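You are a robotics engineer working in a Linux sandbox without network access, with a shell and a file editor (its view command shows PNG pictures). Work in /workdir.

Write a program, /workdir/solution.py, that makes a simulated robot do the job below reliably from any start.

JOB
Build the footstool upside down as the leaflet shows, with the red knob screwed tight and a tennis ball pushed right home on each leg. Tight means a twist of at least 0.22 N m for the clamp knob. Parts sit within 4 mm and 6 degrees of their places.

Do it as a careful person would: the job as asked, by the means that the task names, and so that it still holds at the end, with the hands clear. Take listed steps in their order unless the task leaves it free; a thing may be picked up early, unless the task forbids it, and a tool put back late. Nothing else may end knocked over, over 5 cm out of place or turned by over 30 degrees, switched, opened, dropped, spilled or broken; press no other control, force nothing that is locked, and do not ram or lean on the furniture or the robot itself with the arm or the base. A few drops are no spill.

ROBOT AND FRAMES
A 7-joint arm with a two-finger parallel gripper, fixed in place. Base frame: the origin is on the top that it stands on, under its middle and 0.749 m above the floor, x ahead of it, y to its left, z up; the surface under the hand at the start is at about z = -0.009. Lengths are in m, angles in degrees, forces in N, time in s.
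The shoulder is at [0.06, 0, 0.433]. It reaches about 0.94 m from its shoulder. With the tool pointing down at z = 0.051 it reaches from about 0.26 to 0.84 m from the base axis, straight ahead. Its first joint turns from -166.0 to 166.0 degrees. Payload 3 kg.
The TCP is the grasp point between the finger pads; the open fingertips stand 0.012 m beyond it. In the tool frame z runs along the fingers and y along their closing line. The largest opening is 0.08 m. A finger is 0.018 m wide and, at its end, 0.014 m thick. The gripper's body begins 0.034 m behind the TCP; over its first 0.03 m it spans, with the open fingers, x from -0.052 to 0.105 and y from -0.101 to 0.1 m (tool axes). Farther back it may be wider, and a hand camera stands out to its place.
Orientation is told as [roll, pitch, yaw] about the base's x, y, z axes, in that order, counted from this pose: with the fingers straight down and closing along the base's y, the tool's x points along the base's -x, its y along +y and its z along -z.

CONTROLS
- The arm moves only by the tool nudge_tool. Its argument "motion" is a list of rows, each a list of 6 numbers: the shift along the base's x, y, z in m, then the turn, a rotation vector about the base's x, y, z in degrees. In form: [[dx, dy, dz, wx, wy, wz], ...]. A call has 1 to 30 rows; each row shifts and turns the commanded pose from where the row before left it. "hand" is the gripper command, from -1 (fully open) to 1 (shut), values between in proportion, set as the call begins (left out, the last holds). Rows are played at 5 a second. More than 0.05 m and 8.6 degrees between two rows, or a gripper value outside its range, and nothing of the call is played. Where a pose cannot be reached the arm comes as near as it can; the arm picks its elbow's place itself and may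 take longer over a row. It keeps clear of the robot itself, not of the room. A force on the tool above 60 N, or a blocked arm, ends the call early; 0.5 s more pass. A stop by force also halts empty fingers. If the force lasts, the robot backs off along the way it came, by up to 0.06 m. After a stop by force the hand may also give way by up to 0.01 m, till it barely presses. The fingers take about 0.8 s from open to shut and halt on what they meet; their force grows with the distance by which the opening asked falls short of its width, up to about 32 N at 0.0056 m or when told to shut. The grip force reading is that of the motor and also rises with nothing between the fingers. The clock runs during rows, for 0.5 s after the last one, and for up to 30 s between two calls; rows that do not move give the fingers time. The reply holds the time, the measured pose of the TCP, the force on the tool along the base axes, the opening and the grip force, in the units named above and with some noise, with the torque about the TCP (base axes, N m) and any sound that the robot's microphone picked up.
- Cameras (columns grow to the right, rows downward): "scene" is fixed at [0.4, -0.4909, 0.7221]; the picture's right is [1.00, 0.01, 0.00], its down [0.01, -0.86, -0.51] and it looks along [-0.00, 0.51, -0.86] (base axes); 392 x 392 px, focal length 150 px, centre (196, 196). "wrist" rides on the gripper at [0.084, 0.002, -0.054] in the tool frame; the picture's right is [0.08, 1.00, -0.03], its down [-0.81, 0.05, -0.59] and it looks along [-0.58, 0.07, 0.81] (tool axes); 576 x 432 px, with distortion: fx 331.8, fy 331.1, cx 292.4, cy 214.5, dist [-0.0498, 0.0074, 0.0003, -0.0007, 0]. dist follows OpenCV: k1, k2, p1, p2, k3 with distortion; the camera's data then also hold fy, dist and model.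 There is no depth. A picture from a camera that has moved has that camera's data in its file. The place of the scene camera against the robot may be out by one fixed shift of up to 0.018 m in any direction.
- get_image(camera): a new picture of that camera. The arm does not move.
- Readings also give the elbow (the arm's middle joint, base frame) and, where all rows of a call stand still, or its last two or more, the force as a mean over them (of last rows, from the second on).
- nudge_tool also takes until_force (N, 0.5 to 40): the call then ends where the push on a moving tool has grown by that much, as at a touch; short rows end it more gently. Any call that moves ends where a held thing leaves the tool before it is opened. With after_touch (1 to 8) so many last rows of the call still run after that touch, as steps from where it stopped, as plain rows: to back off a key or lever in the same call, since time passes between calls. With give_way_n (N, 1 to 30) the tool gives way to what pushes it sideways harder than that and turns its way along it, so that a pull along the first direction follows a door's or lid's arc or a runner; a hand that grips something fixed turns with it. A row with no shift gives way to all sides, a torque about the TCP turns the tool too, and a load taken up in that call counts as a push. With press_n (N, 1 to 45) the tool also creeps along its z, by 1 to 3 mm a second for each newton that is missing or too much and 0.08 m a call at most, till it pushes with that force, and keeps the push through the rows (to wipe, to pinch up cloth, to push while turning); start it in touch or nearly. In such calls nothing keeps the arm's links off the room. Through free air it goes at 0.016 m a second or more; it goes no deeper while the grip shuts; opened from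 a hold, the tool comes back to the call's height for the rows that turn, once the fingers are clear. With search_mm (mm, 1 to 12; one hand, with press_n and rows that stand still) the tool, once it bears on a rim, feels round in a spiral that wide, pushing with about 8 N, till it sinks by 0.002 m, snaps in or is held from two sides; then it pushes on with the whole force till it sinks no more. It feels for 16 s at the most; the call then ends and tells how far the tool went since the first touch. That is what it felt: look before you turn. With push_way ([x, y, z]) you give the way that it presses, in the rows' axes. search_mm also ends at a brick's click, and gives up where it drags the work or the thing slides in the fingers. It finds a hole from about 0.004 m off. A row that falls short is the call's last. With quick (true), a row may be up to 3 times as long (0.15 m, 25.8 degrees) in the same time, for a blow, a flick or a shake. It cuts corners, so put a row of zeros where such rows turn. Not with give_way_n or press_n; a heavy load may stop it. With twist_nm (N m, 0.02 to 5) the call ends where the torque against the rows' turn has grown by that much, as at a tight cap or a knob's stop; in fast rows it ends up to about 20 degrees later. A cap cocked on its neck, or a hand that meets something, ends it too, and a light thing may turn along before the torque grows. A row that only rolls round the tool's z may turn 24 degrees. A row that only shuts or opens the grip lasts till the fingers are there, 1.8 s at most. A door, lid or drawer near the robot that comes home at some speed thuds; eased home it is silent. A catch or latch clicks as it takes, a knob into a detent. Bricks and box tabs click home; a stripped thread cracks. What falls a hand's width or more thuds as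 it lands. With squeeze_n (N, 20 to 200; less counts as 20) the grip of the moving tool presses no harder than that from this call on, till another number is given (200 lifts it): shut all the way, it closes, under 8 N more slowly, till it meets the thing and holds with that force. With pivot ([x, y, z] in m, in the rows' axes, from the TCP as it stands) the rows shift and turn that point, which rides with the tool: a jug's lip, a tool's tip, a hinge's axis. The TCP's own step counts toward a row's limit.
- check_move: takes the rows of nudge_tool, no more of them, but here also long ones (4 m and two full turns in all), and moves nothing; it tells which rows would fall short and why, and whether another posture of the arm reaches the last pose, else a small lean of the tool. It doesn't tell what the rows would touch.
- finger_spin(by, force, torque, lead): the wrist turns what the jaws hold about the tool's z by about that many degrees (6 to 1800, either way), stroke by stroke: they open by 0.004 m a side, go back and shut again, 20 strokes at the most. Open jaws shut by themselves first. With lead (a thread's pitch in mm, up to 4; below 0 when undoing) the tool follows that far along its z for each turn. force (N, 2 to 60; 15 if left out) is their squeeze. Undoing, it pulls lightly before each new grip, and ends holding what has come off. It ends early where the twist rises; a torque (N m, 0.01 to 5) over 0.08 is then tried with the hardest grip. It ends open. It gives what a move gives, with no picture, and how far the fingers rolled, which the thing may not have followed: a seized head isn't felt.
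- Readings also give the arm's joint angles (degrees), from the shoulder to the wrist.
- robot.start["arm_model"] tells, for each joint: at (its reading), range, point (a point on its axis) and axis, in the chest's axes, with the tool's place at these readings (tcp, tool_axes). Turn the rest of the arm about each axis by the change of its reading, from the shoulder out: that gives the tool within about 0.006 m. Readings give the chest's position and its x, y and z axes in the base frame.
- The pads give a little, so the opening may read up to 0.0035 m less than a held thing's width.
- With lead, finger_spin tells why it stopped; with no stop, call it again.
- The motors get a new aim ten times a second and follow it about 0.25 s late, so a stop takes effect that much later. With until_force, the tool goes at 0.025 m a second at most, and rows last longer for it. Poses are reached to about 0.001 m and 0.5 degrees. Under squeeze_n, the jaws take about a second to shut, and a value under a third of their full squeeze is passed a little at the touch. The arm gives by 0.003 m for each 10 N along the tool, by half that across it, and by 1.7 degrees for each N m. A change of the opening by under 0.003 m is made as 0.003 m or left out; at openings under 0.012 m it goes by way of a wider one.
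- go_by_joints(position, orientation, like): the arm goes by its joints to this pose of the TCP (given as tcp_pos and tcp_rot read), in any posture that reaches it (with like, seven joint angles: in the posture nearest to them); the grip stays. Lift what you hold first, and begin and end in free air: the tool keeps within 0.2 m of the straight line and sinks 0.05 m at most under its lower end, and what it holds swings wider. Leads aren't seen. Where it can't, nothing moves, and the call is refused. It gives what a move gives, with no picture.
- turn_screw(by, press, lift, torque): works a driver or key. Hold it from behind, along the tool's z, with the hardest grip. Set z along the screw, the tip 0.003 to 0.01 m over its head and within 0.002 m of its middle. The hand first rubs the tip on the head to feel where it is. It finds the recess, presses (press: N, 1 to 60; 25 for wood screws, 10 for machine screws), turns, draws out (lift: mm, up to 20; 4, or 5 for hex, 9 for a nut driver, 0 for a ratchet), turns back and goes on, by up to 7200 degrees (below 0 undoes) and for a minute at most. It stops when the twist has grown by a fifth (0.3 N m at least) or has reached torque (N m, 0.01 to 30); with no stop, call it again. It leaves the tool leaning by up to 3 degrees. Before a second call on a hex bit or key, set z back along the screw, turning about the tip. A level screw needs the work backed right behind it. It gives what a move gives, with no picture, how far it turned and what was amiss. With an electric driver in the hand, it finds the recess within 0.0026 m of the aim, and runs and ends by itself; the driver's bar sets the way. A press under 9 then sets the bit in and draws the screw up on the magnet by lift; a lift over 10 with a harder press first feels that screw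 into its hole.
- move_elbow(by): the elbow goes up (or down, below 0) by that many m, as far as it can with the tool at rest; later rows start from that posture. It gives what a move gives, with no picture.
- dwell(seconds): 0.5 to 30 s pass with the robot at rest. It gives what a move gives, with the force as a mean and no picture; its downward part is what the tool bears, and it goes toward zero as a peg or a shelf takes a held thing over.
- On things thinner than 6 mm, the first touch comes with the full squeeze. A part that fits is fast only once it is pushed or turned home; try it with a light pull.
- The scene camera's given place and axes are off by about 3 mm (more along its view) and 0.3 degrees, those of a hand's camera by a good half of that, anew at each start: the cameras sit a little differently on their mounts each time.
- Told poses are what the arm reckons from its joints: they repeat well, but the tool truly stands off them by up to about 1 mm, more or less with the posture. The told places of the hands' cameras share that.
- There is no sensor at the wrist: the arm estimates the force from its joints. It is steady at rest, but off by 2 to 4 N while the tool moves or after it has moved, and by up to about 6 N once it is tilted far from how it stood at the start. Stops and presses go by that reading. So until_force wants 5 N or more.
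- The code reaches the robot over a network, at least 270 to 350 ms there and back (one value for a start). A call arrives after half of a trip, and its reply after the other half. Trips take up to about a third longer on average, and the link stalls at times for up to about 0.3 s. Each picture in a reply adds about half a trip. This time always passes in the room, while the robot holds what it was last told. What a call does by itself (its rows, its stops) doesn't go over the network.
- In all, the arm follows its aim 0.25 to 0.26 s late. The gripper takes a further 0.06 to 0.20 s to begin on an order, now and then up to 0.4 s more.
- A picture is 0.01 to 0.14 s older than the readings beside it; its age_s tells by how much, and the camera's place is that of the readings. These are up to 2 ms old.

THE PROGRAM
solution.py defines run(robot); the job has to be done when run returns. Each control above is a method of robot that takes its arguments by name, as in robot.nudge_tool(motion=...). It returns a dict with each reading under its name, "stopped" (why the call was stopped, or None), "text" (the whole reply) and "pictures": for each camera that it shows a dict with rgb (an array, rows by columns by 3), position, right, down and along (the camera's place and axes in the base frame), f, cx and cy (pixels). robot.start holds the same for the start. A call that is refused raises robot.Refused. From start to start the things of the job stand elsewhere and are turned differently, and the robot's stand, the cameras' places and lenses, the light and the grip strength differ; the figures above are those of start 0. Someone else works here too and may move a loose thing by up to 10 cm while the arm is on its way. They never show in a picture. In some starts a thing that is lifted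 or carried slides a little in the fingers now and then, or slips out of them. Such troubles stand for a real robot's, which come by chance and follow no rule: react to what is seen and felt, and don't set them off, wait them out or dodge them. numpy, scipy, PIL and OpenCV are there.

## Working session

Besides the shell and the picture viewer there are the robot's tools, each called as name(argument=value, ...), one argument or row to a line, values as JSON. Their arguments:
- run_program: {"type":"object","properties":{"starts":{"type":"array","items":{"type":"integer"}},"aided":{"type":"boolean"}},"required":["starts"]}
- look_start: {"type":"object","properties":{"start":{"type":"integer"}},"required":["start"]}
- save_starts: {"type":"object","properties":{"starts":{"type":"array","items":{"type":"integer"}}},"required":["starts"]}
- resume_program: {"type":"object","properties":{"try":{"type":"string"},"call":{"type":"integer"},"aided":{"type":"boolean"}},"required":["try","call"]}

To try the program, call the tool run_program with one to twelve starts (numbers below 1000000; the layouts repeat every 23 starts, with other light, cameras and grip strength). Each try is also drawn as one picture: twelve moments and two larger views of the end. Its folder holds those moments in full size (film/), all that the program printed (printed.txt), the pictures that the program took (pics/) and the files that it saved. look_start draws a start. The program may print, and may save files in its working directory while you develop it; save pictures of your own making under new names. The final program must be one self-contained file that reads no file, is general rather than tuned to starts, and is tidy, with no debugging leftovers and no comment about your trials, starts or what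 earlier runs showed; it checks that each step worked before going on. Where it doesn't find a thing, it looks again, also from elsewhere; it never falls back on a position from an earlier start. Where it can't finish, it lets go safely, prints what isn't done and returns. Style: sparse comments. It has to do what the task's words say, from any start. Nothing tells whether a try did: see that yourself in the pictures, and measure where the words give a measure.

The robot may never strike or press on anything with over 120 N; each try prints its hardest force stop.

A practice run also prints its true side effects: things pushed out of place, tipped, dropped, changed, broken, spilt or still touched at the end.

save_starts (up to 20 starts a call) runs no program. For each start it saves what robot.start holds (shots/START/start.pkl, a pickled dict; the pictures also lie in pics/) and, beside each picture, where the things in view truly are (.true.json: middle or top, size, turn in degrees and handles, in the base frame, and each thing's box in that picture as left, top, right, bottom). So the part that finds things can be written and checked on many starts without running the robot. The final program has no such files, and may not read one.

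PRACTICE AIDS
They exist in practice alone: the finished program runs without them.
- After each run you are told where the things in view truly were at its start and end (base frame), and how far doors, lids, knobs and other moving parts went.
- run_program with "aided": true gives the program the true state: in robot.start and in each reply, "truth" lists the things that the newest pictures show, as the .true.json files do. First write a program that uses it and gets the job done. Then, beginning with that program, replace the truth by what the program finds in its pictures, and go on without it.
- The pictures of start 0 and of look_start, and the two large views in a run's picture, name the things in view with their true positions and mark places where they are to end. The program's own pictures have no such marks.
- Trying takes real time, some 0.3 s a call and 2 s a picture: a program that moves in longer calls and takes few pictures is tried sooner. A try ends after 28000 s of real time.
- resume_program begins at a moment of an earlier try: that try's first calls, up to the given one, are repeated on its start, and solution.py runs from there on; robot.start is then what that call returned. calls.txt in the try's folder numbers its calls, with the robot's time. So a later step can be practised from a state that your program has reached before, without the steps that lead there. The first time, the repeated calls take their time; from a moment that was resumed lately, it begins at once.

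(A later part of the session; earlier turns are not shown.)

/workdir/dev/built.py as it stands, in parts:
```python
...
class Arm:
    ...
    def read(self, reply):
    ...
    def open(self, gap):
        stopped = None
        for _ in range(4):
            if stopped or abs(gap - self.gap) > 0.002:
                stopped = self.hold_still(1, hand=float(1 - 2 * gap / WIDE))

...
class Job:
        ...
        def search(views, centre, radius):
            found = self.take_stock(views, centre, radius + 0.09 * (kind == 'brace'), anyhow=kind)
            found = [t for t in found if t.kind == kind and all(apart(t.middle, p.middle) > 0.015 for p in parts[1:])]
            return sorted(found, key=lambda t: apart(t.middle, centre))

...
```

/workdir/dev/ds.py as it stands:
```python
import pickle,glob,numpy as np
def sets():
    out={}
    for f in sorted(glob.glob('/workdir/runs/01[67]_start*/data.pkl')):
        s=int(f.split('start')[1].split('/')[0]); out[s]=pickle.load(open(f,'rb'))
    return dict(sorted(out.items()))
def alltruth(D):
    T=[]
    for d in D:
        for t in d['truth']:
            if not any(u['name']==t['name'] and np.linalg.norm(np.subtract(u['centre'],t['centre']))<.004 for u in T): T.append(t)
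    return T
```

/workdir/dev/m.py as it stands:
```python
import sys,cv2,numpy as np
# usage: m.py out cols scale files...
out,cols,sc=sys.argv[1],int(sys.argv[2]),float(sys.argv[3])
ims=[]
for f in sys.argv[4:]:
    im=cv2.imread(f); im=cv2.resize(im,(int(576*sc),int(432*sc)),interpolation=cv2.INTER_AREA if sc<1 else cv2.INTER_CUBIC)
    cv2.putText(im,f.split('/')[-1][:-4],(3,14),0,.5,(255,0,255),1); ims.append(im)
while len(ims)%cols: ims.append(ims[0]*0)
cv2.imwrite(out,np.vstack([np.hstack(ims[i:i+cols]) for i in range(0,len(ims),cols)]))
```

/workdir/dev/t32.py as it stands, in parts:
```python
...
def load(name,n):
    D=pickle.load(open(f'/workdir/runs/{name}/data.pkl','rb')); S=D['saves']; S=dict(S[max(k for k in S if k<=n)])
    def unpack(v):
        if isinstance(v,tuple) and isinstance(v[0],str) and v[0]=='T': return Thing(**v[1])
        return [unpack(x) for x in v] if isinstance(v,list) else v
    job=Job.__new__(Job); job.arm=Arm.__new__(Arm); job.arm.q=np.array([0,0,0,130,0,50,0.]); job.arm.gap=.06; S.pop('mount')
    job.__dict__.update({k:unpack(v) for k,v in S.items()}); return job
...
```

```bash
cd /workdir; ls runs/079_start1087/pics | grep png | tail -62 | tr '\n' ' '; grep get_image runs/079_start1087/calls.txt | tail -62 | awk '{printf "%s ", $1}'; echo; grep -h -B8 -A4 "snap" runs/064_start31*/log.txt | cut -c1-190 | head -70
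```

```text
290_wrist.png 296_wrist.png 301_wrist.png 306_wrist.png 312_wrist.png 317_wrist.png 323_wrist.png 328_wrist.png 333_wrist.png 338_wrist.png 344_wrist.png 349_wrist.png 355_wrist.png 360_wrist.png 365_wrist.png 370_wrist.png 377_wrist.png 390_wrist.png 403_wrist.png 420_wrist.png 422_wrist.png 424_wrist.png 433_wrist.png 445_wrist.png 447_wrist.png 449_wrist.png 451_wrist.png 463_wrist.png 465_wrist.png 467_wrist.png 469_wrist.png 471_wrist.png 473_wrist.png 475_wrist.png 477_wrist.png 490_wrist.png 492_wrist.png 494_wrist.png 496_wrist.png 498_wrist.png 500_wrist.png 502_wrist.png 504_wrist.png 516_wrist.png 519_wrist.png 521_wrist.png 523_wrist.png 530_wrist.png 536_wrist.png 543_wrist.png 546_wrist.png 548_wrist.png 550_wrist.png 557_wrist.png 564_wrist.png 571_wrist.png 574_wrist.png 576_wrist.png 578_wrist.png 590_wrist.png 595_wrist.png 602_wrist.png 249 254 259 264 269 274 279 284 289 294 299 304 309 314 319 324 330 343 356 372 374 376 384 396 398 400 402 413 415 417 419 421 423 425 427 439 441 443 445 447 449 451 453 464 467 469 471 478 483 490 493 495 497 504 510 517 520 522 524 535 540 547 
  #354 nudge motio=4x[ 0.   0.  74.8  0.   0.   0. ] -> t792 [370.  -68.3 249.4] [ -0.1   0.  113.4] F [-0.5 -1.6 -0.8] Tz -0.05 gap 80.0   
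  #355 view 78
 SEAT True seat [ 346.4 -153.5   -0.6] s1.00 err [ 0.4 -0.5  0.2] tool [ 0.6 -0.2 -0.2] tilt 0.0/0 yaw 28.7/-151.0
 INSPECT ball 0 -0.3
  #356 nudge motio=1x[0. 0. 0. 0. 0. 0.] hand=1.0 squee=20 -> t799 [370.6 -68.1 249.1] [  0.    0.  113.5] F [-1.1 -0.7 -0.2] Tz 0.01 gap 0.0   
  #357 nudge motio=1x[ 0.2 -0.7 -0.3 -0.   0.1  0.1] -> t800 [370.6 -69.  249.1] [  0.    0.  113.5] F [-1.2 -0.9 -0.4] Tz 0.0 gap 0.0   
  #358 nudge motio=15x[  0.   0. -58.   0.   0.   0.] until=8 -> t804 [371.  -68.6 194.8] [  0.    0.  113.5] F [-1.5 -0.3  2.1] Tz 0.14 gap 0.0 row 15:   
  #359 nudge motio=1x[ 0.  0. -1.  0.  0.  0.] -> t805 [371.2 -68.7 194.6] [ -0.1   0.  113.5] F [-5.  0. 14.] Tz 0.09 gap 0.0   
  #360 nudge motio=3x[ 0.  0. -6.  0.  0.  0.] -> t806 [371.9 -68.9 194. ] [  0.    0.  113.5] F [ 0.2 -1.6  2. ] Tz 0.0 gap 0.0  ['snap'] 
  #361 nudge motio=3x[ 0.  0. -6.  0.  0.  0.] -> t808 [372.  -68.9 193.5] [ -0.3   0.2 113.5] F [-8.6  0.5 37. ] Tz -0.05 gap 0.0   
  #362 nudge motio=3x[ 0.   0.  55.9  0.   0.   0. ] -> t810 [370.6 -69.  237.2] [  0.    0.  113.5] F [-1.1 -0.6 -1.3] Tz -0.03 gap 0.0   
  #363 view 79
 SEAT True seat [ 346.4 -153.7   -0.6] s1.00 err [ 0.4 -0.7  0.2] tool [ 0.8 -0.1 -0.2] tilt 0.0/0 yaw 28.7/-151.0
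--
 SEAT True seat [ 346.  -153.6   -0.6] s1.00 err [ 0.  -0.6  0.2] tool [-0.2 -0.5 -0.3] tilt 0.0/0 yaw 28.7/-151.0
 INSPECT ball 1 0.2
  #386 nudge motio=1x[0. 0. 0. 0. 0. 0.] hand=1.0 squee=20 -> t867 [ 261.4 -128.9  248.7] [  0.   20.2 -33. ] F [-1.4 -1.  -0.9] Tz -0.15 gap 0.0   
  #387 go_by [-33 -16   1 164   0  62  -1] -> t869 [ 261.7 -128.9  254.8] [  0.1  30.2 -31.2] F [-1.7 -0.2  0.2] Tz -0.16 gap 0.0   
  #388 nudge motio=1x[-0.8  0.4 -0.3  0.2  0.1  0. ] -> t870 [ 260.5 -128.5  254.7] [  0.1  30.1 -31.3] F [-1.3 -0.7  0. ] Tz -0.19 gap 0.0   
  #389 nudge motio=16x[  0.    0.  -61.3   0.    0.    0. ] until=8 -> t874 [ 260.8 -128.8  197.7] [  0.1  30.1 -31.3] F [ 0.1 -0.5  0.5] Tz -0.14 gap 0.0 row 16:   
  #390 nudge motio=1x[ 0.  0. -1.  0.  0.  0.] -> t875 [ 260.9 -128.9  197.7] [  0.1  30.1 -31.3] F [-0.4 -0.1  3.2] Tz -0.16 gap 0.0   
  #391 nudge motio=3x[ 0.  0. -6.  0.  0.  0.] -> t877 [ 261.  -129.   197.2] [  0.1  30.1 -31.2] F [-3.6  2.6 25.3] Tz -0.15 gap 0.0   
  #392 nudge motio=3x[ 0.  0. -6.  0.  0.  0.] -> t878 [ 261.2 -129.1  196.4] [  0.1  30.2 -31.3] F [-10.4   1.8  45.4] Tz -0.14 gap 0.0  ['snap'] 
  #393 nudge motio=3x[ 0.  0. 53.  0.  0.  0.] -> t880 [ 260.3 -128.5  237.6] [  0.1  30.  -31.3] F [-0.7  0.3 -1.3] Tz -0.18 gap 0.0   
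  #394 view 85
 SEAT True seat [ 346.3 -153.2   -0.6] s1.00 err [ 0.3 -0.2  0.2] tool [-0.2 -0.  -0.4] tilt 0.0/0 yaw 28.7/-151.0
 INSPECT ball 1 -0.7
--
 SEAT True seat [ 346.4 -153.3   -0.6] s1.00 err [ 0.4 -0.3  0.2] tool [ 0.5  0.  -0.2] tilt 0.0/0 yaw 28.7/-151.0
 INSPECT ball 2 -0.5
  #416 nudge motio=1x[0. 0. 0. 0. 0. 0.] hand=1.0 squee=20 -> t937 [ 320.9 -237.6  249.1] [  0.    0.1 144. ] F [-1.  -0.2 -2. ] Tz -0.14 gap 0.0   
  #417 nudge motio=1x[ 0.1  0.3 -0.3  0.   0.   0. ] -> t938 [ 320.9 -237.6  249.1] [  0.    0.1 144. ] F [-1.2 -0.4 -1.8] Tz -0.12 gap 0.0   
  #418 nudge motio=15x[  0.   0. -58.   0.   0.   0.] until=8 -> t942 [ 322.  -238.   194.9] [  0.    0.1 144. ] F [ 0.1 -1.1 -0.2] Tz -0.02 gap 0.0 row 15:   
  #419 nudge motio=1x[ 0.  0. -1.  0.  0.  0.] -> t943 [ 322.1 -238.   194.7] [  0.    0.1 144. ] F [-0.3 -0.7  2.7] Tz -0.04 gap 0.0   
  #420 nudge motio=3x[ 0.  0. -6.  0.  0.  0.] -> t945 [ 322.3 -238.3  194.6] [  0.    0.2 144. ] F [-4.4  2.9 20.2] Tz -0.03 gap 0.0   
  #421 nudge motio=3x[ 0.  0. -6.  0.  0.  0.] -> t946 [ 322.6 -238.5  194.6] [  0.1   0.5 144. ] F [-6.6  3.4 36.3] Tz -0.03 gap 0.0   
  #422 nudge motio=2x[ 0.   0.  -5.6  0.   0.   0. ] -> t947 [ 323.1 -238.8  193.7] [  0.1   0.7 144. ] F [-7.7  5.6 49.3] Tz 0.05 gap 0.0  ['snap'] 
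  #423 nudge motio=3x[ 0.   0.  55.7  0.   0.   0. ] -> t949 [ 320.5 -237.7  231.7] [  0.    0.1 144. ] F [-0.4  0.8 -0.7] Tz -0.01 gap 0.0   
  #424 view 91
 SEAT True seat [ 346.3 -153.5   -0.6] s1.00 err [ 0.3 -0.5  0.2] tool [ 0.5  0.2 -0.2] tilt 0.0/0 yaw 28.7/-151.0
 INSPECT ball 2 -2.0
--
 SEAT True seat [ 346.3 -153.5   -0.6] s1.00 err [ 0.3 -0.5  0.2] tool [-0.3 -0.5 -0.2] tilt 0.0/0 yaw 28.7/-151.0
 INSPECT ball 3 -0.2
  #447 nudge motio=1x[0. 0. 0. 0. 0. 0.] hand=1.0 squee=20 -> t1004 [ 430.4 -178.4  249.1] [-0.2 -0.1 -1.2] F [-0.5  0.  -1.3] Tz -0.03 gap 0.0   
  #448 nudge motio=1x[ 0.1  0.1 -0.3  0.   0.   0. ] -> t1005 [ 430.4 -178.4  249.1] [-0.2 -0.1 -1.2] F [-0.5  0.1 -1.3] Tz -0.01 gap 0.0   
  #449 nudge motio=15x[  0.   0. -58.   0.   0.   0.] until=8 -> t1009 [ 431.5 -178.2  194.7] [-0.2 -0.1 -1.2] F [-0.9  0.  -0.3] Tz -0.09 gap 0.0 row 15:   
  #450 nudge motio=1x[ 0.  0. -1.  0.  0.  0.] -> t1010 [ 431.6 -178.2  194.7] [-0.2 -0.1 -1.2] F [-1.7  0.2  1.9] Tz -0.09 gap 0.0   
  #451 nudge motio=3x[ 0.  0. -6.  0.  0.  0.] -> t1012 [ 431.9 -178.4  194.5] [-0.2 -0.3 -1.2] F [-4.1  1.6 17.7] Tz -0.11 gap 0.0   
  #452 nudge motio=3x[ 0.  0. -6.  0.  0.  0.] -> t1013 [ 431.9 -178.6  194.5] [-0.2 -0.4 -1.2] F [-9.5  3.8 34.1] Tz -0.08 gap 0.0   
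  #453 nudge motio=3x[ 0.  0. -6.  0.  0.  0.] -> t1014 [ 432.3 -178.8  193.3] [-0.1 -0.4 -1.2] F [-13.5   6.2  48. ] Tz -0.08 gap 0.0  ['snap'] 
  #454 nudge motio=3x[ 0.   0.  56.1  0.   0.   0. ] -> t1016 [ 430.8 -178.4  231. ] [-0.2 -0.1 -1.2] F [-0.2 -1.3 -0.7] Tz -0.08 gap 0.0   
  #455 view 97
 SEAT True seat [ 346.3 -153.9   -0.6] s1.00 err [0.3 0.1 0.2] tool [-0.3  0.1 -0.2] tilt 0.0/0 yaw 28.7/-151.0
 INSPECT ball 3 -1.5
--
  #541 view 127
 SEAT True seat [340.1 169.6  -4. ] s1.00 err [0.1 0.6 0.5] tool [ 0.5 -0.3 -0.5] tilt 0.0/0 yaw 73.3/-107.0
 INSPECT ball 0 -0.2
  #542 nudge motio=1x[0. 0. 0. 0. 0. 0.] hand=1.0 squee=20 -> t1224 [298.2 249.5 245.3] [  -0.2   -0.3 -130.6] F [ 1.3  0.7 -2.7] Tz -0.07 gap 0.0   
  #543 nudge motio=1x[-0.4 -0.4 -0.7  0.   0.   0. ] -> t1225 [297.  249.3 245.2] [  -0.2   -0.3 -130.6] F [ 1.8  1.2 -2.3] Tz 0.02 gap 0.0   
  #544 nudge motio=14x[  0.    0.  -52.8   0.    0.    0. ] until=8 -> t1229 [297.7 249.4 195.9] [  -0.2   -0.3 -130.6] F [1.3 0.4 1.1] Tz 0.0 gap 0.0 row 14:   
  #545 nudge motio=1x[ 0.  0. -1.  0.  0.  0.] -> t1230 [297.8 249.5 195.9] [  -0.2   -0.3 -130.6] F [ 1.1 -0.1  3.9] Tz 0.03 gap 0.0   
  #546 nudge motio=3x[ 0.  0. -6.  0.  0.  0.] -> t1232 [298.1 249.5 195.6] [  -0.2   -0.1 -130.7] F [-1.  -3.  20.8] Tz 0.03 gap 0.0   
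  #547 nudge motio=3x[ 0.  0. -6.  0.  0.  0.] -> t1233 [298.1 250.  194.7] [  -0.1   -0.1 -130.7] F [-2.3 -5.4 35.3] Tz -0.02 gap 0.0  ['snap'] 
  #548 nudge motio=3x[ 0.   0.  51.3  0.   0.   0. ] -> t1234 [297.6 249.6 234.2] [  -0.2   -0.3 -130.7] F [ 0.7 -1.2 -0.8] Tz -0.02 gap 0.0   
  #549 view 128
 SEAT True seat [340.1 169.6  -4. ] s1.00 err [0.1 0.6 0.5] tool [ 0.5 -0.3 -0.5] tilt 0.0/0 yaw 73.3/-107.0
 INSPECT ball 0 -1.7
--
```

```bash
cd /workdir
cat > dev/sn.py <<'E'
import sys,glob,re,numpy as np
for f in sorted(glob.glob('/workdir/runs/*/log.txt')):
    run=f.split('/')[-2]
    if int(run[:3])<int(sys.argv[1]): continue
    t=open(f).read()
    parts=re.split(r'^STEP ',t,flags=re.M)[1:]
    out=[]
    for p in parts:
        if not p.startswith('ball'): continue
        L=[l for l in p.split('\n') if ' F [' in l]
        F=[np.array(re.search(r' F \[([^\]]*)\]',l).group(1).split(),float) for l in L]
        if not F: continue
        s=[i for i,l in enumerate(L) if 'snap' in l]
        if s: out.append(f"{F[s[0]-1][2]:3.0f}>{F[s[0]][2]:3.0f}"+('*' if len(s)>1 else ' '))
        else: out.append(f"NONE{max(x[2] for x in F):3.0f} ")
    if out: print(run.ljust(15),' | '.join(out))
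E
python3 dev/sn.py 41
```

```text
041_start100     20> 36  |  34> 48  |  32> 45  |  32> 49 
041_start123     21> 39  |   1>  1  |  16> 29  |  -0> -2 
041_start134      2> 12  |   0> 14  |  31> 46  |   2> 11 
041_start147      1>  2  |  24> 40  |  38> 50  |  33> 48 
041_start25      36> 51  | NONE 54  |  12> 38  |  32> 46 
041_start31      -1> -6  |  17> 32  |  30> 44  |  17> 31 
041_start32      37> 51  |  23> 44  |  36> 50  | NONE  2  |  33> 47 
041_start34      16> 29  |  -0> -2  |   0> -1  |   0>  2 
041_start38       2> 17  |  -0> -2  |   0>  1  | NONE  2  | NONE  2  | NONE  2  | NONE  3  | NONE  2  | NONE  1  | NONE  2  | NONE  4 
041_start41      32> 46  |  17> 32  |  42> 50  |  28> 41 
045_start230      4> 19  |   1>  1  |   5> 23  |   2>  2 
045_start233     36> 43  |  27> 37  |  30> 43  |  25> 35 
045_start234      4> 16  |  19> 35  |  20> 34  |  18> 28 
045_start235     33> 46  |  22> 36  |  39> 50  |  32> 45 
045_start237      0> -0  |   0> -3  |  -1> -3  |   0> -4 
045_start240      7> 17  |   2> 12  |   1> -4  |   2> 14 
045_start242     -0> -2  |   3> 15  |   3> 13  |   3> 13 
045_start243      3> 15  |   5> 20  |   2> 14  |   4> 16 
045_start244      4> 19  |   5> 25  |  -0> -4  |  18> 33 
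057_start248    NONE  1  |   3>  2  |  -0> -1  | NONE  3  |   2>  2  |   1>  2 
057_start251    NONE  1  | NONE  2  |  33> 40  |  33> 43  | NONE  0  | NONE  0  |  27> 42  | NONE  4  | NONE  2  | NONE  2  | NONE  3  | NONE  2 
060_start231     20> 36  |  27> 46  |  39> 47  |  36> 48 
060_start236      1> -2  |  -1>  2  |   4> 17  |   5> 15 
060_start300     -1> -0  |   0>  1  |   3> 17  |  -1> -1 
060_start301      7> 18  |  -1>  1  |   0>  0  |   0> -0 
060_start302      4> 14  |   0>  1  |  -0> -2  |  -1> -1 
060_start303      1> 11  |  -1> -0  |   2> 14  |  -0> -3 
060_start304     16> 25  |  36> -2  |  20> 34  |  32> 44 
060_start306      2> -2  |   1> -1  |   2>  0  |   4> 18 
060_start38       5> 22  |   2>  2  |   2>  1  |   2>  5 
064_start300     -0>  0  |  -1> -3  |   4> 19  |  -0> -2 
064_start305     31> 45  |  35> 48  |  33> 44  |  28> 40 
064_start307     -0>  2  |   4> 18  |   1>  0  |  -1>  1 
064_start308     22> 40  |   3> 23  |  -1> -1  |  -1> -0 
064_start309     21> 28  |  25> 34  |  16> 25  |  12> 24 
064_start313     14>  2  |  25> 45  |  36> 49  |  34> 48 
064_start319     21> 35  |   2> 21  |  18> 34  |  19> 32 
064_start38       1>  0  |   1>  3  |  -0>  1  |   1>  2 
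064_start44       2>  2  |   2> 12  |   1> -1  |   2>  3 
066_start1002     0>  2  |   4> 19  |   2> 17  |   0>  0 
066_start1003     5> 20  |   5> 26  |   2>  0  |   4> 20 
077_start1041    31> 44  |  21> 36  |  34> 47  |  15> 26 
077_start1049    -1>  1  |   0> -4  |  19> 34  |  20> 36 
077_start1064    29> 41  |  33> 47  |  34> 47  |  40> 48 
```

```bash
cd /workdir/runs/079_start1087/pics; python3 /workdir/dev/m.py /workdir/tmp/a.png 3 0.9 433_wrist.png 445_wrist.png 449_wrist.png 463_wrist.png 467_wrist.png 490_wrist.png 502_wrist.png 516_wrist.png 602_wrist.png
```

```text
(no output)
```

View /workdir/tmp/a.png

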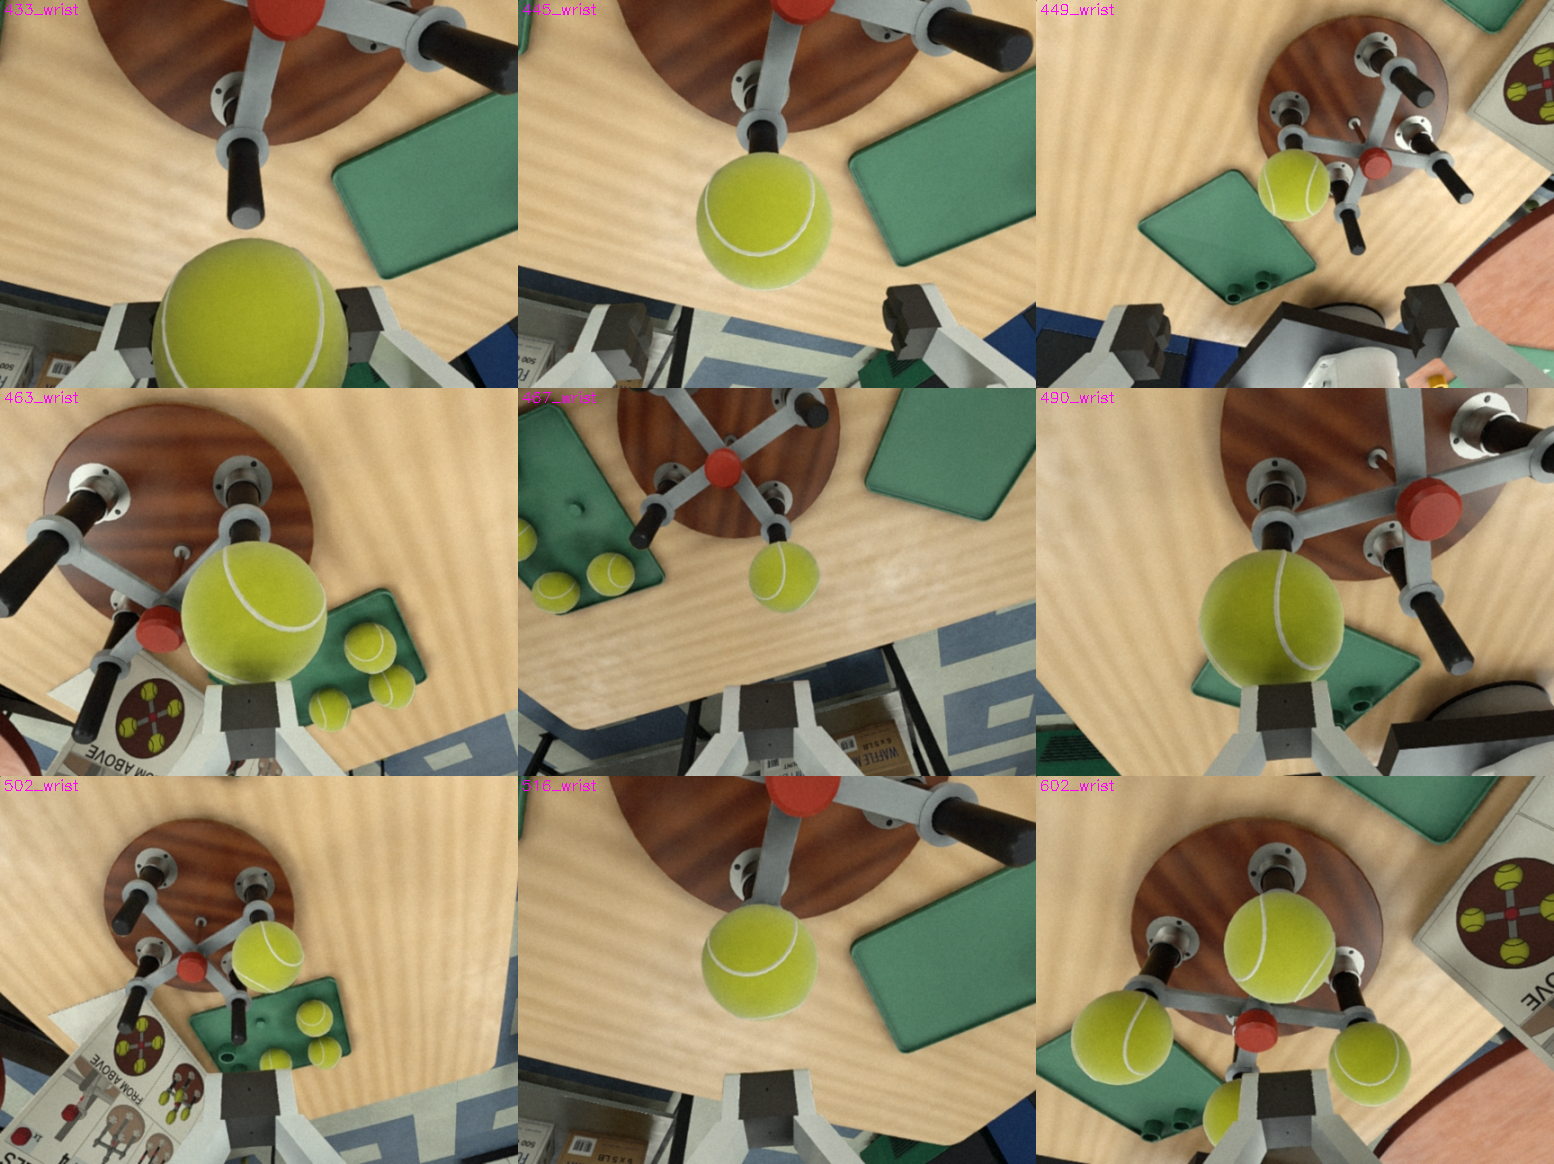

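```bash
cd /workdir; awk '/^STEP ball 1/,/^STEP ball 2/' runs/041_start25/log.txt | cut -c1-200; cat dev/lib.py; cat dev/ev.py; cat dev/sub.py
```

```text
STEP ball 1 at #262 cpu 63
  #263 nudge motio=1x[0. 0. 0. 0. 0. 0.] hand=-1.0 squee=200 -> t758 [394.3 -51.  228.9] [  0.1   0.  122.2] F [2.5 0.6 0.6] Tz 0.02 gap 80.0  
  #264 go_by [   1    5    0  146    0   29 -119] -> t760 [515.1  11.6 235. ] [ -0.1  -0.1 120. ] F [0.7 0.5 0.6] Tz 0.06 gap 80.0  
  #265 view 61
  #266 go_by [ 16  -6   0 161   0  25  46] -> t766 [418.3 100.7 235.2] [  0.1  -0.2 -30.2] F [ 1.1 -1.4  0.7] Tz 0.0 gap 80.0  
  #267 view 62
 FOUND ball [479.   69.2  28.5] s1.00 err [ 0.  -0.8 -0.2] tool [-0.4 -0.7  0.2] tilt 0.0/0 yaw 0.0/7.0
 FOUND ball [547.6 141.2  28.5] s1.00 err [-0.4 -0.8 -0.2] tool [-0.1 -0.9  0.2] tilt 0.0/0 yaw 0.0/94.0
 FOUND ball [510.6 218.2  28.3] s0.94 err [-0.4 -0.8 -0.4] tool [-0.  -0.9  0.4] tilt 0.0/0 yaw 0.0/88.0
  #268 go_by [ 15  36   0 121 -15  52 -12] -> t773 [510.7  95.3  99.2] [ 0.  30.1 39.5] F [2.  0.5 0.9] Tz -0.04 gap 80.0  
  #269 view 63
  #270 nudge motio=1x[-0.2 -0.3 -0.1  0.   0.   0. ] -> t775 [510.6  95.5  99.5] [-0.1 30.  39.3] F [2.  0.5 1. ] Tz -0.04 gap 80.0  
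  #271 nudge motio=20x[-30.8 -25.3 -69.1   0.    0.    0. ] until=8 -> t780 [480.7  68.5  29.3] [-0.1 30.  39.3] F [ 1.6  1.4 -0.6] Tz 0.15 gap 80.0  
  #272 nudge motio=1x[0. 0. 0. 0. 0. 0.] hand=1.0 squee=20 -> t782 [480.8  69.   29.5] [-0.1 30.  39.3] F [ 1.7  1.1 -0.2] Tz 0.14 gap 62.0  
  #273 nudge motio=7x[ 0.  0. 65.  0.  0.  0.] -> t784 [480.5  68.8  94.4] [-0.1 30.  39.3] F [3.2 0.8 0.1] Tz -0.02 gap 61.2  
 GOT ball [478.9  68.9  28.6] s1.00 err [ -2.1  -0.1 -65.1] tool [-31.1   1.4  57.2] tilt 0.0/0 yaw 0.0/3.0 rel pitch 30 [0.9 0.  1.5]
  #274 nudge motio=5x[ 0.   0.7 80.3 -0.  -0.   0. ] -> t786 [480.7  69.5 174.7] [-0.1 30.  39.3] F [ 2.   0.9 -0.8] Tz 0.15 gap 61.2  
  #275 nudge motio=11x[ -90.6 -115.6   80.2   -1.1   -0.8  -32.7] -> t789 [389.8 -45.9 255.4] [-1.6 29.9  5.8] F [ 1.4 -0.7 -0.6] Tz -0.06 gap 61.2  
  #276 nudge motio=8x[-118.8  -39.5   34.8    1.4    0.2  -31.8] -> t792 [271.4 -85.2 289.7] [  0.   29.9 -24.8] F [ 1.5  2.4 -1.2] Tz 0.16 gap 61.2  
  #277 nudge motio=3x[ -0.  -0. -50.   0.  -0.  -0.] -> t793 [270.5 -85.4 239.3] [  0.   29.9 -24.8] F [3.  0.8 0. ] Tz 0.08 gap 61.2  
  #278 view 64
 SEAT False seat [ 349.5 -130.2   -4.6] s0.98 err [-0.5 -0.2 -0.4] tool [ 0.2 -0.4  0.5] tilt 0.0/0 yaw 15.5/-164.0
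  #279 nudge motio=12x[ 68.3 -76.7  28.1  17.1 -27.3  62. ] -> t798 [ 339.9 -162.1  268.3] [13.7  3.5 42.8] F [ 1.2  0.3 -0.6] Tz 0.04 gap 61.2  
  #280 go_by [-23 -14  -8 160  -2  49 -72] -> t799 [ 340.  -162.7  267.6] [13.7  3.5 43.2] F [ 1.9  0.8 -0.5] Tz 0.06 gap 61.2  
  #281 nudge motio=11x[ 45.3 -81.4  40.7  -1.4 -16.3  61.7] -> t802 [ 384.6 -244.1  308.3] [  0.1   0.1 104.8] F [ 0.2  0.6 -2.1] Tz 0.11 gap 61.2  
  #282 go_by [ -37  -13    0  153    0   39 -142] -> t804 [ 384.2 -244.1  308.4] [  0.1   0.  104.7] F [ 0.   1.1 -0.7] Tz 0.17 gap 61.2  
  #283 view 65
  #284 nudge motio=16x[102.9 157.   42.9  -0.5   0.1  90. ] -> t809 [487.8 -87.5 350.6] [  -0.2    0.1 -165.1] F [ 0.9  1.3 -0.8] Tz 0.07 gap 61.2  
  #285 go_by [  21  -15  -32  145  -11   48 -199] -> t812 [487.8 -87.2 351.1] [  -0.1    0.  -165.2] F [3.  1.1 0. ] Tz 0.03 gap 61.2  
  #286 view 66
 FINDSEAT seat [ 349.6 -130.7   -4.6] s1.00 err [-0.4 -0.7 -0.4] tool [-0.6  0.6  0.4] tilt 0.0/0 yaw 15.5/-164.0
  #287 nudge motio=19x[-103.5   -9.7  -63.7   -8.8   17.7 -108.3] -> t818 [384.3 -97.3 287.3] [14.4 -3.5 85.1] F [3.1 0.6 0.4] Tz -0.02 gap 61.2  
  #288 nudge motio=19x[-112.9   10.3  -48.1  -30.7   28.7 -102.7] -> t822 [271.8 -86.6 239.9] [  0.1  29.9 -25. ] F [ 3.8  0.  -0.2] Tz 0.06 gap 61.2  
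  #289 view 67
 SEAT True seat [ 349.2 -130.4   -4.6] s1.00 err [-0.8 -0.4 -0.4] tool [ 0.3 -0.7  0.6] tilt 0.0/0 yaw 15.4/-164.0
 HELD ball [270.5 -86.  239. ] s1.00 err [-1.6  1.   1.3] tool [ 2.3  0.3 -0.2] tilt 0.2/1 yaw -64.4/-64.0 rel [0.9 0.  1.5]
  #290 nudge motio=1x[ -0.3   0.5 -15.5   0.    0.    0.1] -> t824 [270.8 -85.9 224.5] [  0.1  29.9 -25. ] F [0.6 0.8 0. ] Tz 0.1 gap 61.2  
  #291 nudge motio=30x[  0.    0.  -78.1   0.    0.    0. ] until=8 -> t827 [271.8 -85.9 202.8] [  0.1  29.8 -25. ] F [ 3.1 -1.3 -0.9] Tz -0.04 gap 62.4 row 10:  
  #292 nudge motio=8x[0. 0. 0. 0. 0. 0.] press=12 -> t830 [271.5 -85.7 196.7] [  0.   29.7 -25. ] F [-1.1  1.6  8.6] Tz 0.02 gap 63.2  
 LETGO ball [270.2 -85.1 195.8] s1.00 err [-2.9  0.9  0.1] tool [ 2.7 -0.4  1.4] tilt 0.3/7 yaw -64.4/-64.0
  #293 nudge motio=1x[0. 0. 0. 0. 0. 0.] hand=-1.0 squee=200 -> t832 [271.4 -85.7 196.6] [  0.   29.7 -25. ] F [0.9 0.7 0.6] Tz -0.01 gap 80.0  
  #294 nudge motio=3x[-0.1  0.  48.7  0.   0.   0. ] -> t833 [270.9 -86.1 243.3] [ -0.3  30.1 -25.2] F [ 2.1 -0.5  1.6] Tz -0.14 gap 80.0  
  #295 view 68
 SEAT True seat [ 349.3 -130.4   -4.6] s0.76 err [-0.7 -0.4 -0.4] tool [ 0.2 -0.6  0.5] tilt 0.0/0 yaw 15.5/-164.0
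  #296 go_by [ -31  -30   -4  160    3   59 -156] -> t839 [ 323.1 -173.2  345.1] [  0.   -9.9 120. ] F [0.  1.3 0.9] Tz 0.05 gap 80.0  
  #297 view 69
  #298 go_by [   5  -31  -13  160  -12   60 -195] -> t842 [368.5 -56.3 344.8] [   0.2  -10.3 -165. ] F [ 0.7 -0.9  0.4] Tz -0.01 gap 80.0  
  #299 view 70
  #300 go_by [ -73  -11   -6  159   26   67 -157] -> t846 [ 179.4 -247.1  268.3] [ -0.3 -40.1  60.2] F [ 1.2 -0.1  0. ] Tz -0.06 gap 80.0  
  #301 view 71
 SEAT True seat [ 349.4 -130.9   -4.6] s1.00 err [-0.6 -0.9 -0.4] tool [ 1.1  0.  -0.4] tilt 0.0/0 yaw 15.4/-164.0
 INSPECT ball 1 41.1
  #302 nudge motio=1x[0. 0. 0. 0. 0. 0.] hand=1.0 squee=20 -> t852 [ 179.7 -247.1  268. ] [ -0.3 -40.   60.4] F [ 1.2 -0.2 -0.1] Tz -0.06 gap 0.0  
  #303 go_by [-24 -19   4 166  -2  63  -5] -> t857 [270.1 -85.8 258. ] [  0.   29.9 -14.4] F [ 1.8 -0.8  1.7] Tz -0.13 gap 0.0  
  #304 nudge motio=1x[-0.9  0.2  0.3 -0.  -0.1  0.2] -> t858 [269.1 -85.2 257.6] [  0.1  29.9 -14.4] F [ 1.9 -1.5  2. ] Tz -0.15 gap 0.0  
  #305 nudge motio=16x[  0.    0.  -61.9   0.    0.    0. ] until=8 -> t860 [268.9 -85.7 241.8] [  0.1  29.9 -14.4] F [1.6 0.5 3.1] Tz 0.0 gap 0.0 row 6:  
  #306 nudge motio=3x[ 0.  0. -6.  0.  0.  0.] -> t862 [269.4 -85.8 241.3] [  0.1  30.  -14.3] F [-3.4  2.3 20.1] Tz 0.02 gap 0.0  
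  #307 nudge motio=3x[ 0.  0. -6.  0.  0.  0.] -> t863 [271.5 -86.5 241. ] [  0.1  29.7 -14.3] F [-6.2  2.8 47.2] Tz 0.03 gap 0.0  
  #308 nudge motio=1x[ 0.   0.  -2.5  0.   0.   0. ] -> t864 [271.7 -86.7 240.6] [  0.1  29.8 -14.4] F [-8.3  2.6 46.6] Tz 0.03 gap 0.0  
  #309 nudge motio=1x[ 0.   0.  -2.7  0.   0.   0. ] -> t865 [271.7 -86.9 239.9] [  0.1  29.9 -14.3] F [-10.2   3.2  54.2] Tz 0.04 gap 0.0  
  #310 nudge motio=2x[ 0.  0. 30.  0.  0.  0.] -> t867 [268.4 -85.7 254.4] [  0.1  29.8 -14.4] F [2.1 1.  1. ] Tz 0.05 gap 0.0  
  #311 view 72
 SEAT True seat [ 349.2 -130.6   -4.6] s1.00 err [-0.8 -0.6 -0.4] tool [ 0.4 -0.8  0.6] tilt 0.0/0 yaw 15.4/-165.0
 INSPECT ball 1 1.2
STEP ball 2 at #311 cpu 72
import glob,os
_src=''.join(open(f).read()+'\n\n' for f in sorted(glob.glob('/workdir/dev/src/*.py')))
open(f'/workdir/dev/.b{os.getpid()}','w').write(_src.rstrip()+'\n'); os.replace(f'/workdir/dev/.b{os.getpid()}','/workdir/dev/built.py')
from built import *
from ds import *
np.set_printoptions(precision=2,suppress=True,linewidth=200)
def mkview(d,mount):
    st=d['state']; return View(d['pic'],np.array(st['tcp_pos']),Rotation.from_euler('xyz',st['tcp_rot'],degrees=True).as_matrix()@DOWN,st['finger_gap'],mount)
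def truethings(T):
    k=[t for t in T if 'seat' in t['name']]; k=k[0]['size'][0]/.26 if k else 1
    out=[]
    for t in T:
        n=t['name'].split()[-1]
        if n=='tray': continue
        p=np.array([*t['centre'][:2],t['foot_top_z'][0]])
        if n=='ball': p[2]=t['foot_top_z'][1]-BALL_RADIUS*k
        out.append(Thing(n,p,turn(2,t['yaw']),k if n!='leaflet' else t['size'][0]/.405))
    return out
def overlay(v,things,others=(),s=3,crop=True,size=None):
    im=cv2.resize(np.clip(v.rgb,0,255).astype('u1')[...,::-1],None,fx=s,fy=s,interpolation=cv2.INTER_CUBIC); U=[]
    for t in things:
        P,N=v.outline(t,[o for o in others if o is not t])
        if not len(P): continue
        uv=v.pixels(P); o=v.edges(t.kind,uv,N,3); U.append(uv)
        for a,b in zip((uv+.5)*s-.5,o): cv2.circle(im,tuple(np.round(a).astype(int)),1,(0,255,0) if abs(b)<1.3 else (255,0,255),-1)
    if crop and U:
        U=np.vstack(U)*s; c=(U.min(0)+U.max(0))/2; w=int((U.max(0)-U.min(0)).max()+60); im=cv2.getRectSubPix(im,(w,w),tuple(np.round(c)))
    return cv2.resize(im,size,interpolation=cv2.INTER_AREA) if size else im
def sheet(ims,cols,f='/workdir/tmp/a.png'):
    ims=list(ims)
    while len(ims)%cols: ims.append(ims[0]*0)
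    cv2.imwrite(f,np.vstack([np.hstack(ims[i:i+cols]) for i in range(0,len(ims),cols)]))
class Run:
    def __init__(s,d):
        s.dir=d if d.startswith('/') else '/workdir/runs/'+d; s.name=s.dir.split('/')[-1]; s.D=pickle.load(open(s.dir+'/data.pkl','rb'))
        s.files=sorted(glob.glob(s.dir+'/pics/*_wrist.png'),key=lambda f:int(f.split('/')[-1].split('_')[0])); s.V=s.D['views']; s.files=s.files[-len(s.V):]; s.seat=Thing(**s.D['seat']); s.k=s.seat.scale
        s.leaflet=s.D['leaflet'] and Thing(**s.D['leaflet'])
    def view(s,i):
        p,*a=s.V[i]['args']; return View(dict(p,rgb=cv2.imread(s.files[i])[...,::-1]),*a,s.q(i),np.r_[s.D['mount'],np.zeros(5)][:11])
    def q(s,i):
        if 'q' not in s.V[i]:
            import re
            q=np.array([0,0,0,135,0,40,0.])
            for l in open(s.dir+'/log.txt'):
                m=re.match(r'  #(\d+) go_by \[(.*?)\]',l)
                if m: q=np.array(m.group(2).split(),float)
                m=re.match(r'  #(\d+) view (\d+)',l)
                if m:
                    d=s.V[int(m.group(2))]; d['q']=q if norm(forward(q)[0]-d['args'][1])<.03 else inverse(*d['args'][1:3],np.array(0.))[0]
        return s.V[i]['q']
    def truth(s,i,kind=None): return [t for t in s.V[i]['truth'] if kind is None or t['name'].split()[-1]==kind]
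    def at(s,n): return min(range(len(s.V)),key=lambda i:abs(s.V[i]['n']-n))
def runs(pat): return [Run(os.path.dirname(f)) for f in sorted(glob.glob(f'/workdir/runs/{pat}/data.pkl'))]
import sys,re,glob
for f in sorted(glob.glob(f'/workdir/runs/{sys.argv[1]}*/log.txt')):
    out=[]; n=0
    for l in open(f):
        m=re.match(r'  #(\d+)',l)
        if m: n=m[1]
        s=None
        if l.startswith('DROP'): s='DROP '+re.sub(r"[(),']|\.\d*",'',' '.join(l.split()[1:]))
        elif l.startswith('PUTDOWN'): s='putdown'
        elif l.startswith('PRINT'): s=l[6:].replace('Setback: ','').strip()[:70]
        elif l.startswith('TIGHT'): s=l.strip()
        elif l.startswith(' GOT'):
            m=re.search(r'GOT (\w+) .* tilt ([\d.]+)/(\d+) .* rel pitch (-?\d+)',l) or re.search(r'GOT (\w+) .*()() rel pitch (-?\d+)',l)
            if abs(int(m[4]))>10 or float(m[2] or 0)>5 or int(m[3] or 0)>5: s=f'got {m[1]} tilt {m[2]}/{m[3]} pitch {m[4]}'
        elif 'STUCK' in l: s='stuck'
        elif 'FINDSEAT' in l: s='findseat'
        elif 'left the tool' in l: s='REAL SLIP'
        elif 'passed its limit' in l: s='FORCE '+re.search(r'at (\d+) N',l)[1]
        elif 'blocked' in l: s='BLOCKED'
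        elif 'short by' in l: s='short'
        elif 'Error' in l: s=l.strip()[:150]
        if s and 'slipped' not in s:
            if out and out[-1][1]==s: out[-1][2]+=1
            else: out.append([n,s,1])
    print('==',f[14:-8],'; '.join(f"#{n} {s}{f' x{c}'*(c>1)}" for n,s,c in out))
def sub(f,a,b):
    f={'G':'src/1_geometry.py','P':'src/2_parts.py','V':'src/3_vision.py','S':'src/4_search.py','A':'src/5_arm.py','J':'src/6_job.py'}.get(f,f)
    s=open(f).read(); assert s.count(a)==1,(f,a,s.count(a)); open(f,'w').write(s.replace(a,b))
```

```bash
cd /workdir; python3 - <<'E'
import pickle,numpy as np
for r in ['041_start25','077_start1064','064_start313']:
    d=pickle.load(open(f'runs/{r}/data.pkl','rb'))
    print(r,d.keys())
    V=d['views']
    last=None
    for v in V[-26:]:
        B=[(t['name'][-6:],t['centre'],t.get('tilt')) for t in v['truth'] if 'ball' in t['name'] and 'tray' not in t['name'] and t['centre'][2]>.1]
        if B!=last: print(v['n'],B)
        last=B
    print([t for t in V[-1]['truth'] if 'ball' in t['name']][0])
E
```

```text
041_start25 dict_keys(['saves', 'views', 'stocks', 'mount', 'seat', 'leaflet'])
254 [('s ball', [0.395, -0.051, 0.155], 0)]
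262 [('s ball', [0.395, -0.051, 0.153], 0)]
278 [('s ball', [0.271, -0.086, 0.239], 1), ('s ball', [0.395, -0.051, 0.153], 0)]
283 [('s ball', [0.384, -0.243, 0.309], 30), ('s ball', [0.395, -0.051, 0.153], 0)]
286 [('s ball', [0.487, -0.087, 0.352], 30), ('s ball', [0.395, -0.051, 0.153], 0)]
289 [('s ball', [0.272, -0.087, 0.239], 1), ('s ball', [0.395, -0.051, 0.153], 0)]
295 [('s ball', [0.273, -0.086, 0.197], 6), ('s ball', [0.395, -0.051, 0.153], 0)]
311 [('s ball', [0.272, -0.086, 0.155], 1), ('s ball', [0.396, -0.051, 0.153], 0)]
327 [('s ball', [0.272, -0.086, 0.155], 1), ('s ball', [0.305, -0.21, 0.24], 0), ('s ball', [0.396, -0.051, 0.153], 0)]
332 [('s ball', [0.271, -0.086, 0.155], 0), ('s ball', [0.305, -0.21, 0.155], 0), ('s ball', [0.395, -0.051, 0.153], 0)]
339 [('s ball', [0.271, -0.086, 0.155], 0), ('s ball', [0.305, -0.21, 0.154], 0), ('s ball', [0.395, -0.051, 0.153], 0)]
356 [('s ball', [0.429, -0.176, 0.24], 0), ('s ball', [0.271, -0.086, 0.155], 0), ('s ball', [0.305, -0.21, 0.154], 0), ('s ball', [0.395, -0.051, 0.153], 0)]
361 [('s ball', [0.43, -0.175, 0.155], 0), ('s ball', [0.271, -0.086, 0.155], 0), ('s ball', [0.305, -0.21, 0.154], 0), ('s ball', [0.395, -0.051, 0.153], 0)]
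369 [('s ball', [0.431, -0.176, 0.153], 0), ('s ball', [0.271, -0.086, 0.155], 0), ('s ball', [0.305, -0.21, 0.154], 0), ('s ball', [0.396, -0.051, 0.153], 0)]
{'name': 'tennis ball', 'centre': [0.431, -0.176, 0.153], 'size': [0.064, 0.064, 0.062], 'yaw': 20.0, 'tilt': 0, 'foot_top_z': [0.122, 0.185]}
077_start1064 dict_keys(['saves', 'views', 'stocks', 'mount', 'seat', 'leaflet'])
351 []
393 [('s ball', [0.433, 0.349, 0.223], 0)]
398 [('s ball', [0.432, 0.349, 0.143], 0)]
407 [('s ball', [0.433, 0.35, 0.142], 0)]
421 [('s ball', [0.433, 0.35, 0.142], 0), ('s ball', [0.375, 0.244, 0.223], 0)]
426 [('s ball', [0.432, 0.35, 0.142], 0), ('s ball', [0.375, 0.244, 0.143], 0)]
435 [('s ball', [0.433, 0.35, 0.142], 0), ('s ball', [0.376, 0.245, 0.142], 1)]
448 [('s ball', [0.48, 0.186, 0.224], 0), ('s ball', [0.433, 0.35, 0.142], 0), ('s ball', [0.376, 0.245, 0.142], 1)]
453 [('s ball', [0.48, 0.186, 0.143], 0), ('s ball', [0.433, 0.35, 0.142], 0), ('s ball', [0.376, 0.245, 0.142], 0)]
462 [('s ball', [0.481, 0.186, 0.142], 0), ('s ball', [0.433, 0.35, 0.142], 0), ('s ball', [0.376, 0.244, 0.142], 0)]
476 [('s ball', [0.481, 0.186, 0.142], 0), ('s ball', [0.433, 0.35, 0.142], 0), ('s ball', [0.538, 0.292, 0.223], 0), ('s ball', [0.376, 0.244, 0.142], 0)]
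482 [('s ball', [0.481, 0.186, 0.142], 0), ('s ball', [0.433, 0.35, 0.142], 0), ('s ball', [0.538, 0.291, 0.143], 0), ('s ball', [0.376, 0.244, 0.142], 0)]
493 [('s ball', [0.481, 0.186, 0.142], 0), ('s ball', [0.433, 0.35, 0.142], 0), ('s ball', [0.539, 0.292, 0.142], 0), ('s ball', [0.376, 0.245, 0.142], 0)]
{'name': 'tennis ball', 'centre': [0.481, 0.186, 0.142], 'size': [0.06, 0.06, 0.057], 'yaw': 10.0, 'tilt': 0, 'foot_top_z': [0.113, 0.171]}
064_start313 dict_keys(['saves', 'views', 'stocks', 'mount', 'seat', 'leaflet'])
308 []
349 [('s ball', [0.37, -0.069, 0.235], 0)]
355 [('s ball', [0.371, -0.068, 0.153], 0)]
363 [('s ball', [0.372, -0.069, 0.152], 1)]
380 [('s ball', [0.261, -0.129, 0.236], 0), ('s ball', [0.372, -0.069, 0.152], 1)]
385 [('s ball', [0.262, -0.129, 0.153], 0), ('s ball', [0.372, -0.069, 0.152], 0)]
394 [('s ball', [0.262, -0.129, 0.152], 0), ('s ball', [0.372, -0.069, 0.152], 0)]
410 [('s ball', [0.262, -0.129, 0.152], 0), ('s ball', [0.321, -0.238, 0.235], 0), ('s ball', [0.372, -0.069, 0.152], 0)]
415 [('s ball', [0.262, -0.129, 0.152], 0), ('s ball', [0.322, -0.238, 0.153], 0), ('s ball', [0.372, -0.069, 0.152], 0)]
424 [('s ball', [0.262, -0.129, 0.152], 0), ('s ball', [0.323, -0.239, 0.152], 1), ('s ball', [0.372, -0.069, 0.152], 0)]
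440 [('s ball', [0.431, -0.178, 0.235], 0), ('s ball', [0.262, -0.129, 0.152], 0), ('s ball', [0.323, -0.239, 0.152], 1), ('s ball', [0.372, -0.069, 0.152], 0)]
446 [('s ball', [0.431, -0.178, 0.153], 0), ('s ball', [0.262, -0.129, 0.152], 0), ('s ball', [0.323, -0.239, 0.152], 0), ('s ball', [0.372, -0.069, 0.152], 0)]
455 [('s ball', [0.431, -0.178, 0.152], 0), ('s ball', [0.262, -0.129, 0.152], 0), ('s ball', [0.322, -0.239, 0.152], 0), ('s ball', [0.372, -0.069, 0.152], 0)]
{'name': 'tennis ball', 'centre': [0.431, -0.178, 0.152], 'size': [0.062, 0.062, 0.059], 'yaw': -112.0, 'tilt': 0, 'foot_top_z': [0.122, 0.181]}
```

```bash
cd /workdir
cd dev; ls x*.py; cat x5.py; grep -n "^STEP\|PRINT" ../runs/077_start1064/log.txt ../runs/064_start313/log.txt; python3 ev.py 077; python3 ev.py 064_start313
```

```text
x1.py
x10.py
x2.py
x3.py
x4.py
x5.py
x6.py
x7.py
x8.py
x9.py


_fetch = Job.fetch
def fetch(self, kind, index):
    r = _fetch(self, kind, index)
    if (kind, index) == ('leg', 2) and self.arm.robot.start['tcp_pos'][0] * 1e4 % 2 < 1.5:
        self.held.p += 0.028 * self.held.axis
    return r
Job.fetch = fetch
../runs/077_start1064/log.txt:65:STEP leg 0 at #41 cpu 35
../runs/077_start1064/log.txt:96:STEP leg 1 at #62 cpu 44
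../runs/077_start1064/log.txt:127:STEP leg 2 at #84 cpu 52
../runs/077_start1064/log.txt:156:STEP leg 3 at #102 cpu 58
../runs/077_start1064/log.txt:185:STEP brace 0 at #121 cpu 65
../runs/077_start1064/log.txt:215:STEP knob 0 at #142 cpu 71
../runs/077_start1064/log.txt:229:PRINT Setback: the fingers missed the knob.
../runs/077_start1064/log.txt:231:STEP knob 0 at #155 cpu 77
../runs/077_start1064/log.txt:497:PRINT The knob is tight at 0.47 N m.
../runs/077_start1064/log.txt:498:STEP ball 0 at #377 cpu 102
../runs/077_start1064/log.txt:541:STEP ball 1 at #407 cpu 110
../runs/077_start1064/log.txt:581:STEP ball 2 at #435 cpu 116
../runs/077_start1064/log.txt:619:STEP ball 3 at #462 cpu 122
../runs/077_start1064/log.txt:661:PRINT The footstool is built.
../runs/064_start313/log.txt:79:STEP leg 0 at #54 cpu 22
../runs/064_start313/log.txt:111:STEP leg 1 at #76 cpu 26
../runs/064_start313/log.txt:141:STEP leg 2 at #97 cpu 30
../runs/064_start313/log.txt:174:STEP leg 3 at #118 cpu 36
../runs/064_start313/log.txt:207:STEP brace 0 at #140 cpu 41
../runs/064_start313/log.txt:237:STEP knob 0 at #162 cpu 45
../runs/064_start313/log.txt:443:STEP ball 0 at #334 cpu 60
../runs/064_start313/log.txt:485:STEP ball 1 at #363 cpu 66
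../runs/064_start313/log.txt:528:STEP ball 2 at #394 cpu 73
../runs/064_start313/log.txt:569:STEP ball 3 at #424 cpu 79
../runs/064_start313/log.txt:611:PRINT The footstool is built.
== 077_start1041 #54 got leg tilt 0.0/0 pitch 20 x2; #159 FORCE 60; #160 got knob tilt 0.0/4 pitch -20; #160 putdown; #349 TIGHT 0.3350000000000001 [0.16, 0.34, 0.64]; #349 The knob is tight at 0.34 N m.; #465 The footstool is built.
== 077_start1049 #50 findseat; #85 got leg tilt 0.0/0 pitch 30; #351 TIGHT 0.40714285714285714 [0.49, 0.41]; #351 The knob is tight at 0.41 N m.; #392 got ball tilt 0.0/0 pitch 30; #471 The footstool is built.
== 077_start1064 #53 got leg tilt 0.0/0 pitch 20 x2; #153 FORCE 80; #154 the fingers missed the knob.; #168 got knob tilt 0.0/0 pitch -20; #168 putdown; #377 TIGHT 0.46571428571428575 [0.17, 0.47, 0.48]; #377 The knob is tight at 0.47 N m.; #494 The footstool is built.
== 064_start313 #54 findseat; #89 got leg tilt 0.0/0 pitch 30; #334 TIGHT True [0.24, 0.41, 0.73]; #374 got ball tilt 0.0/0 pitch 20; #456 The footstool is built.
```

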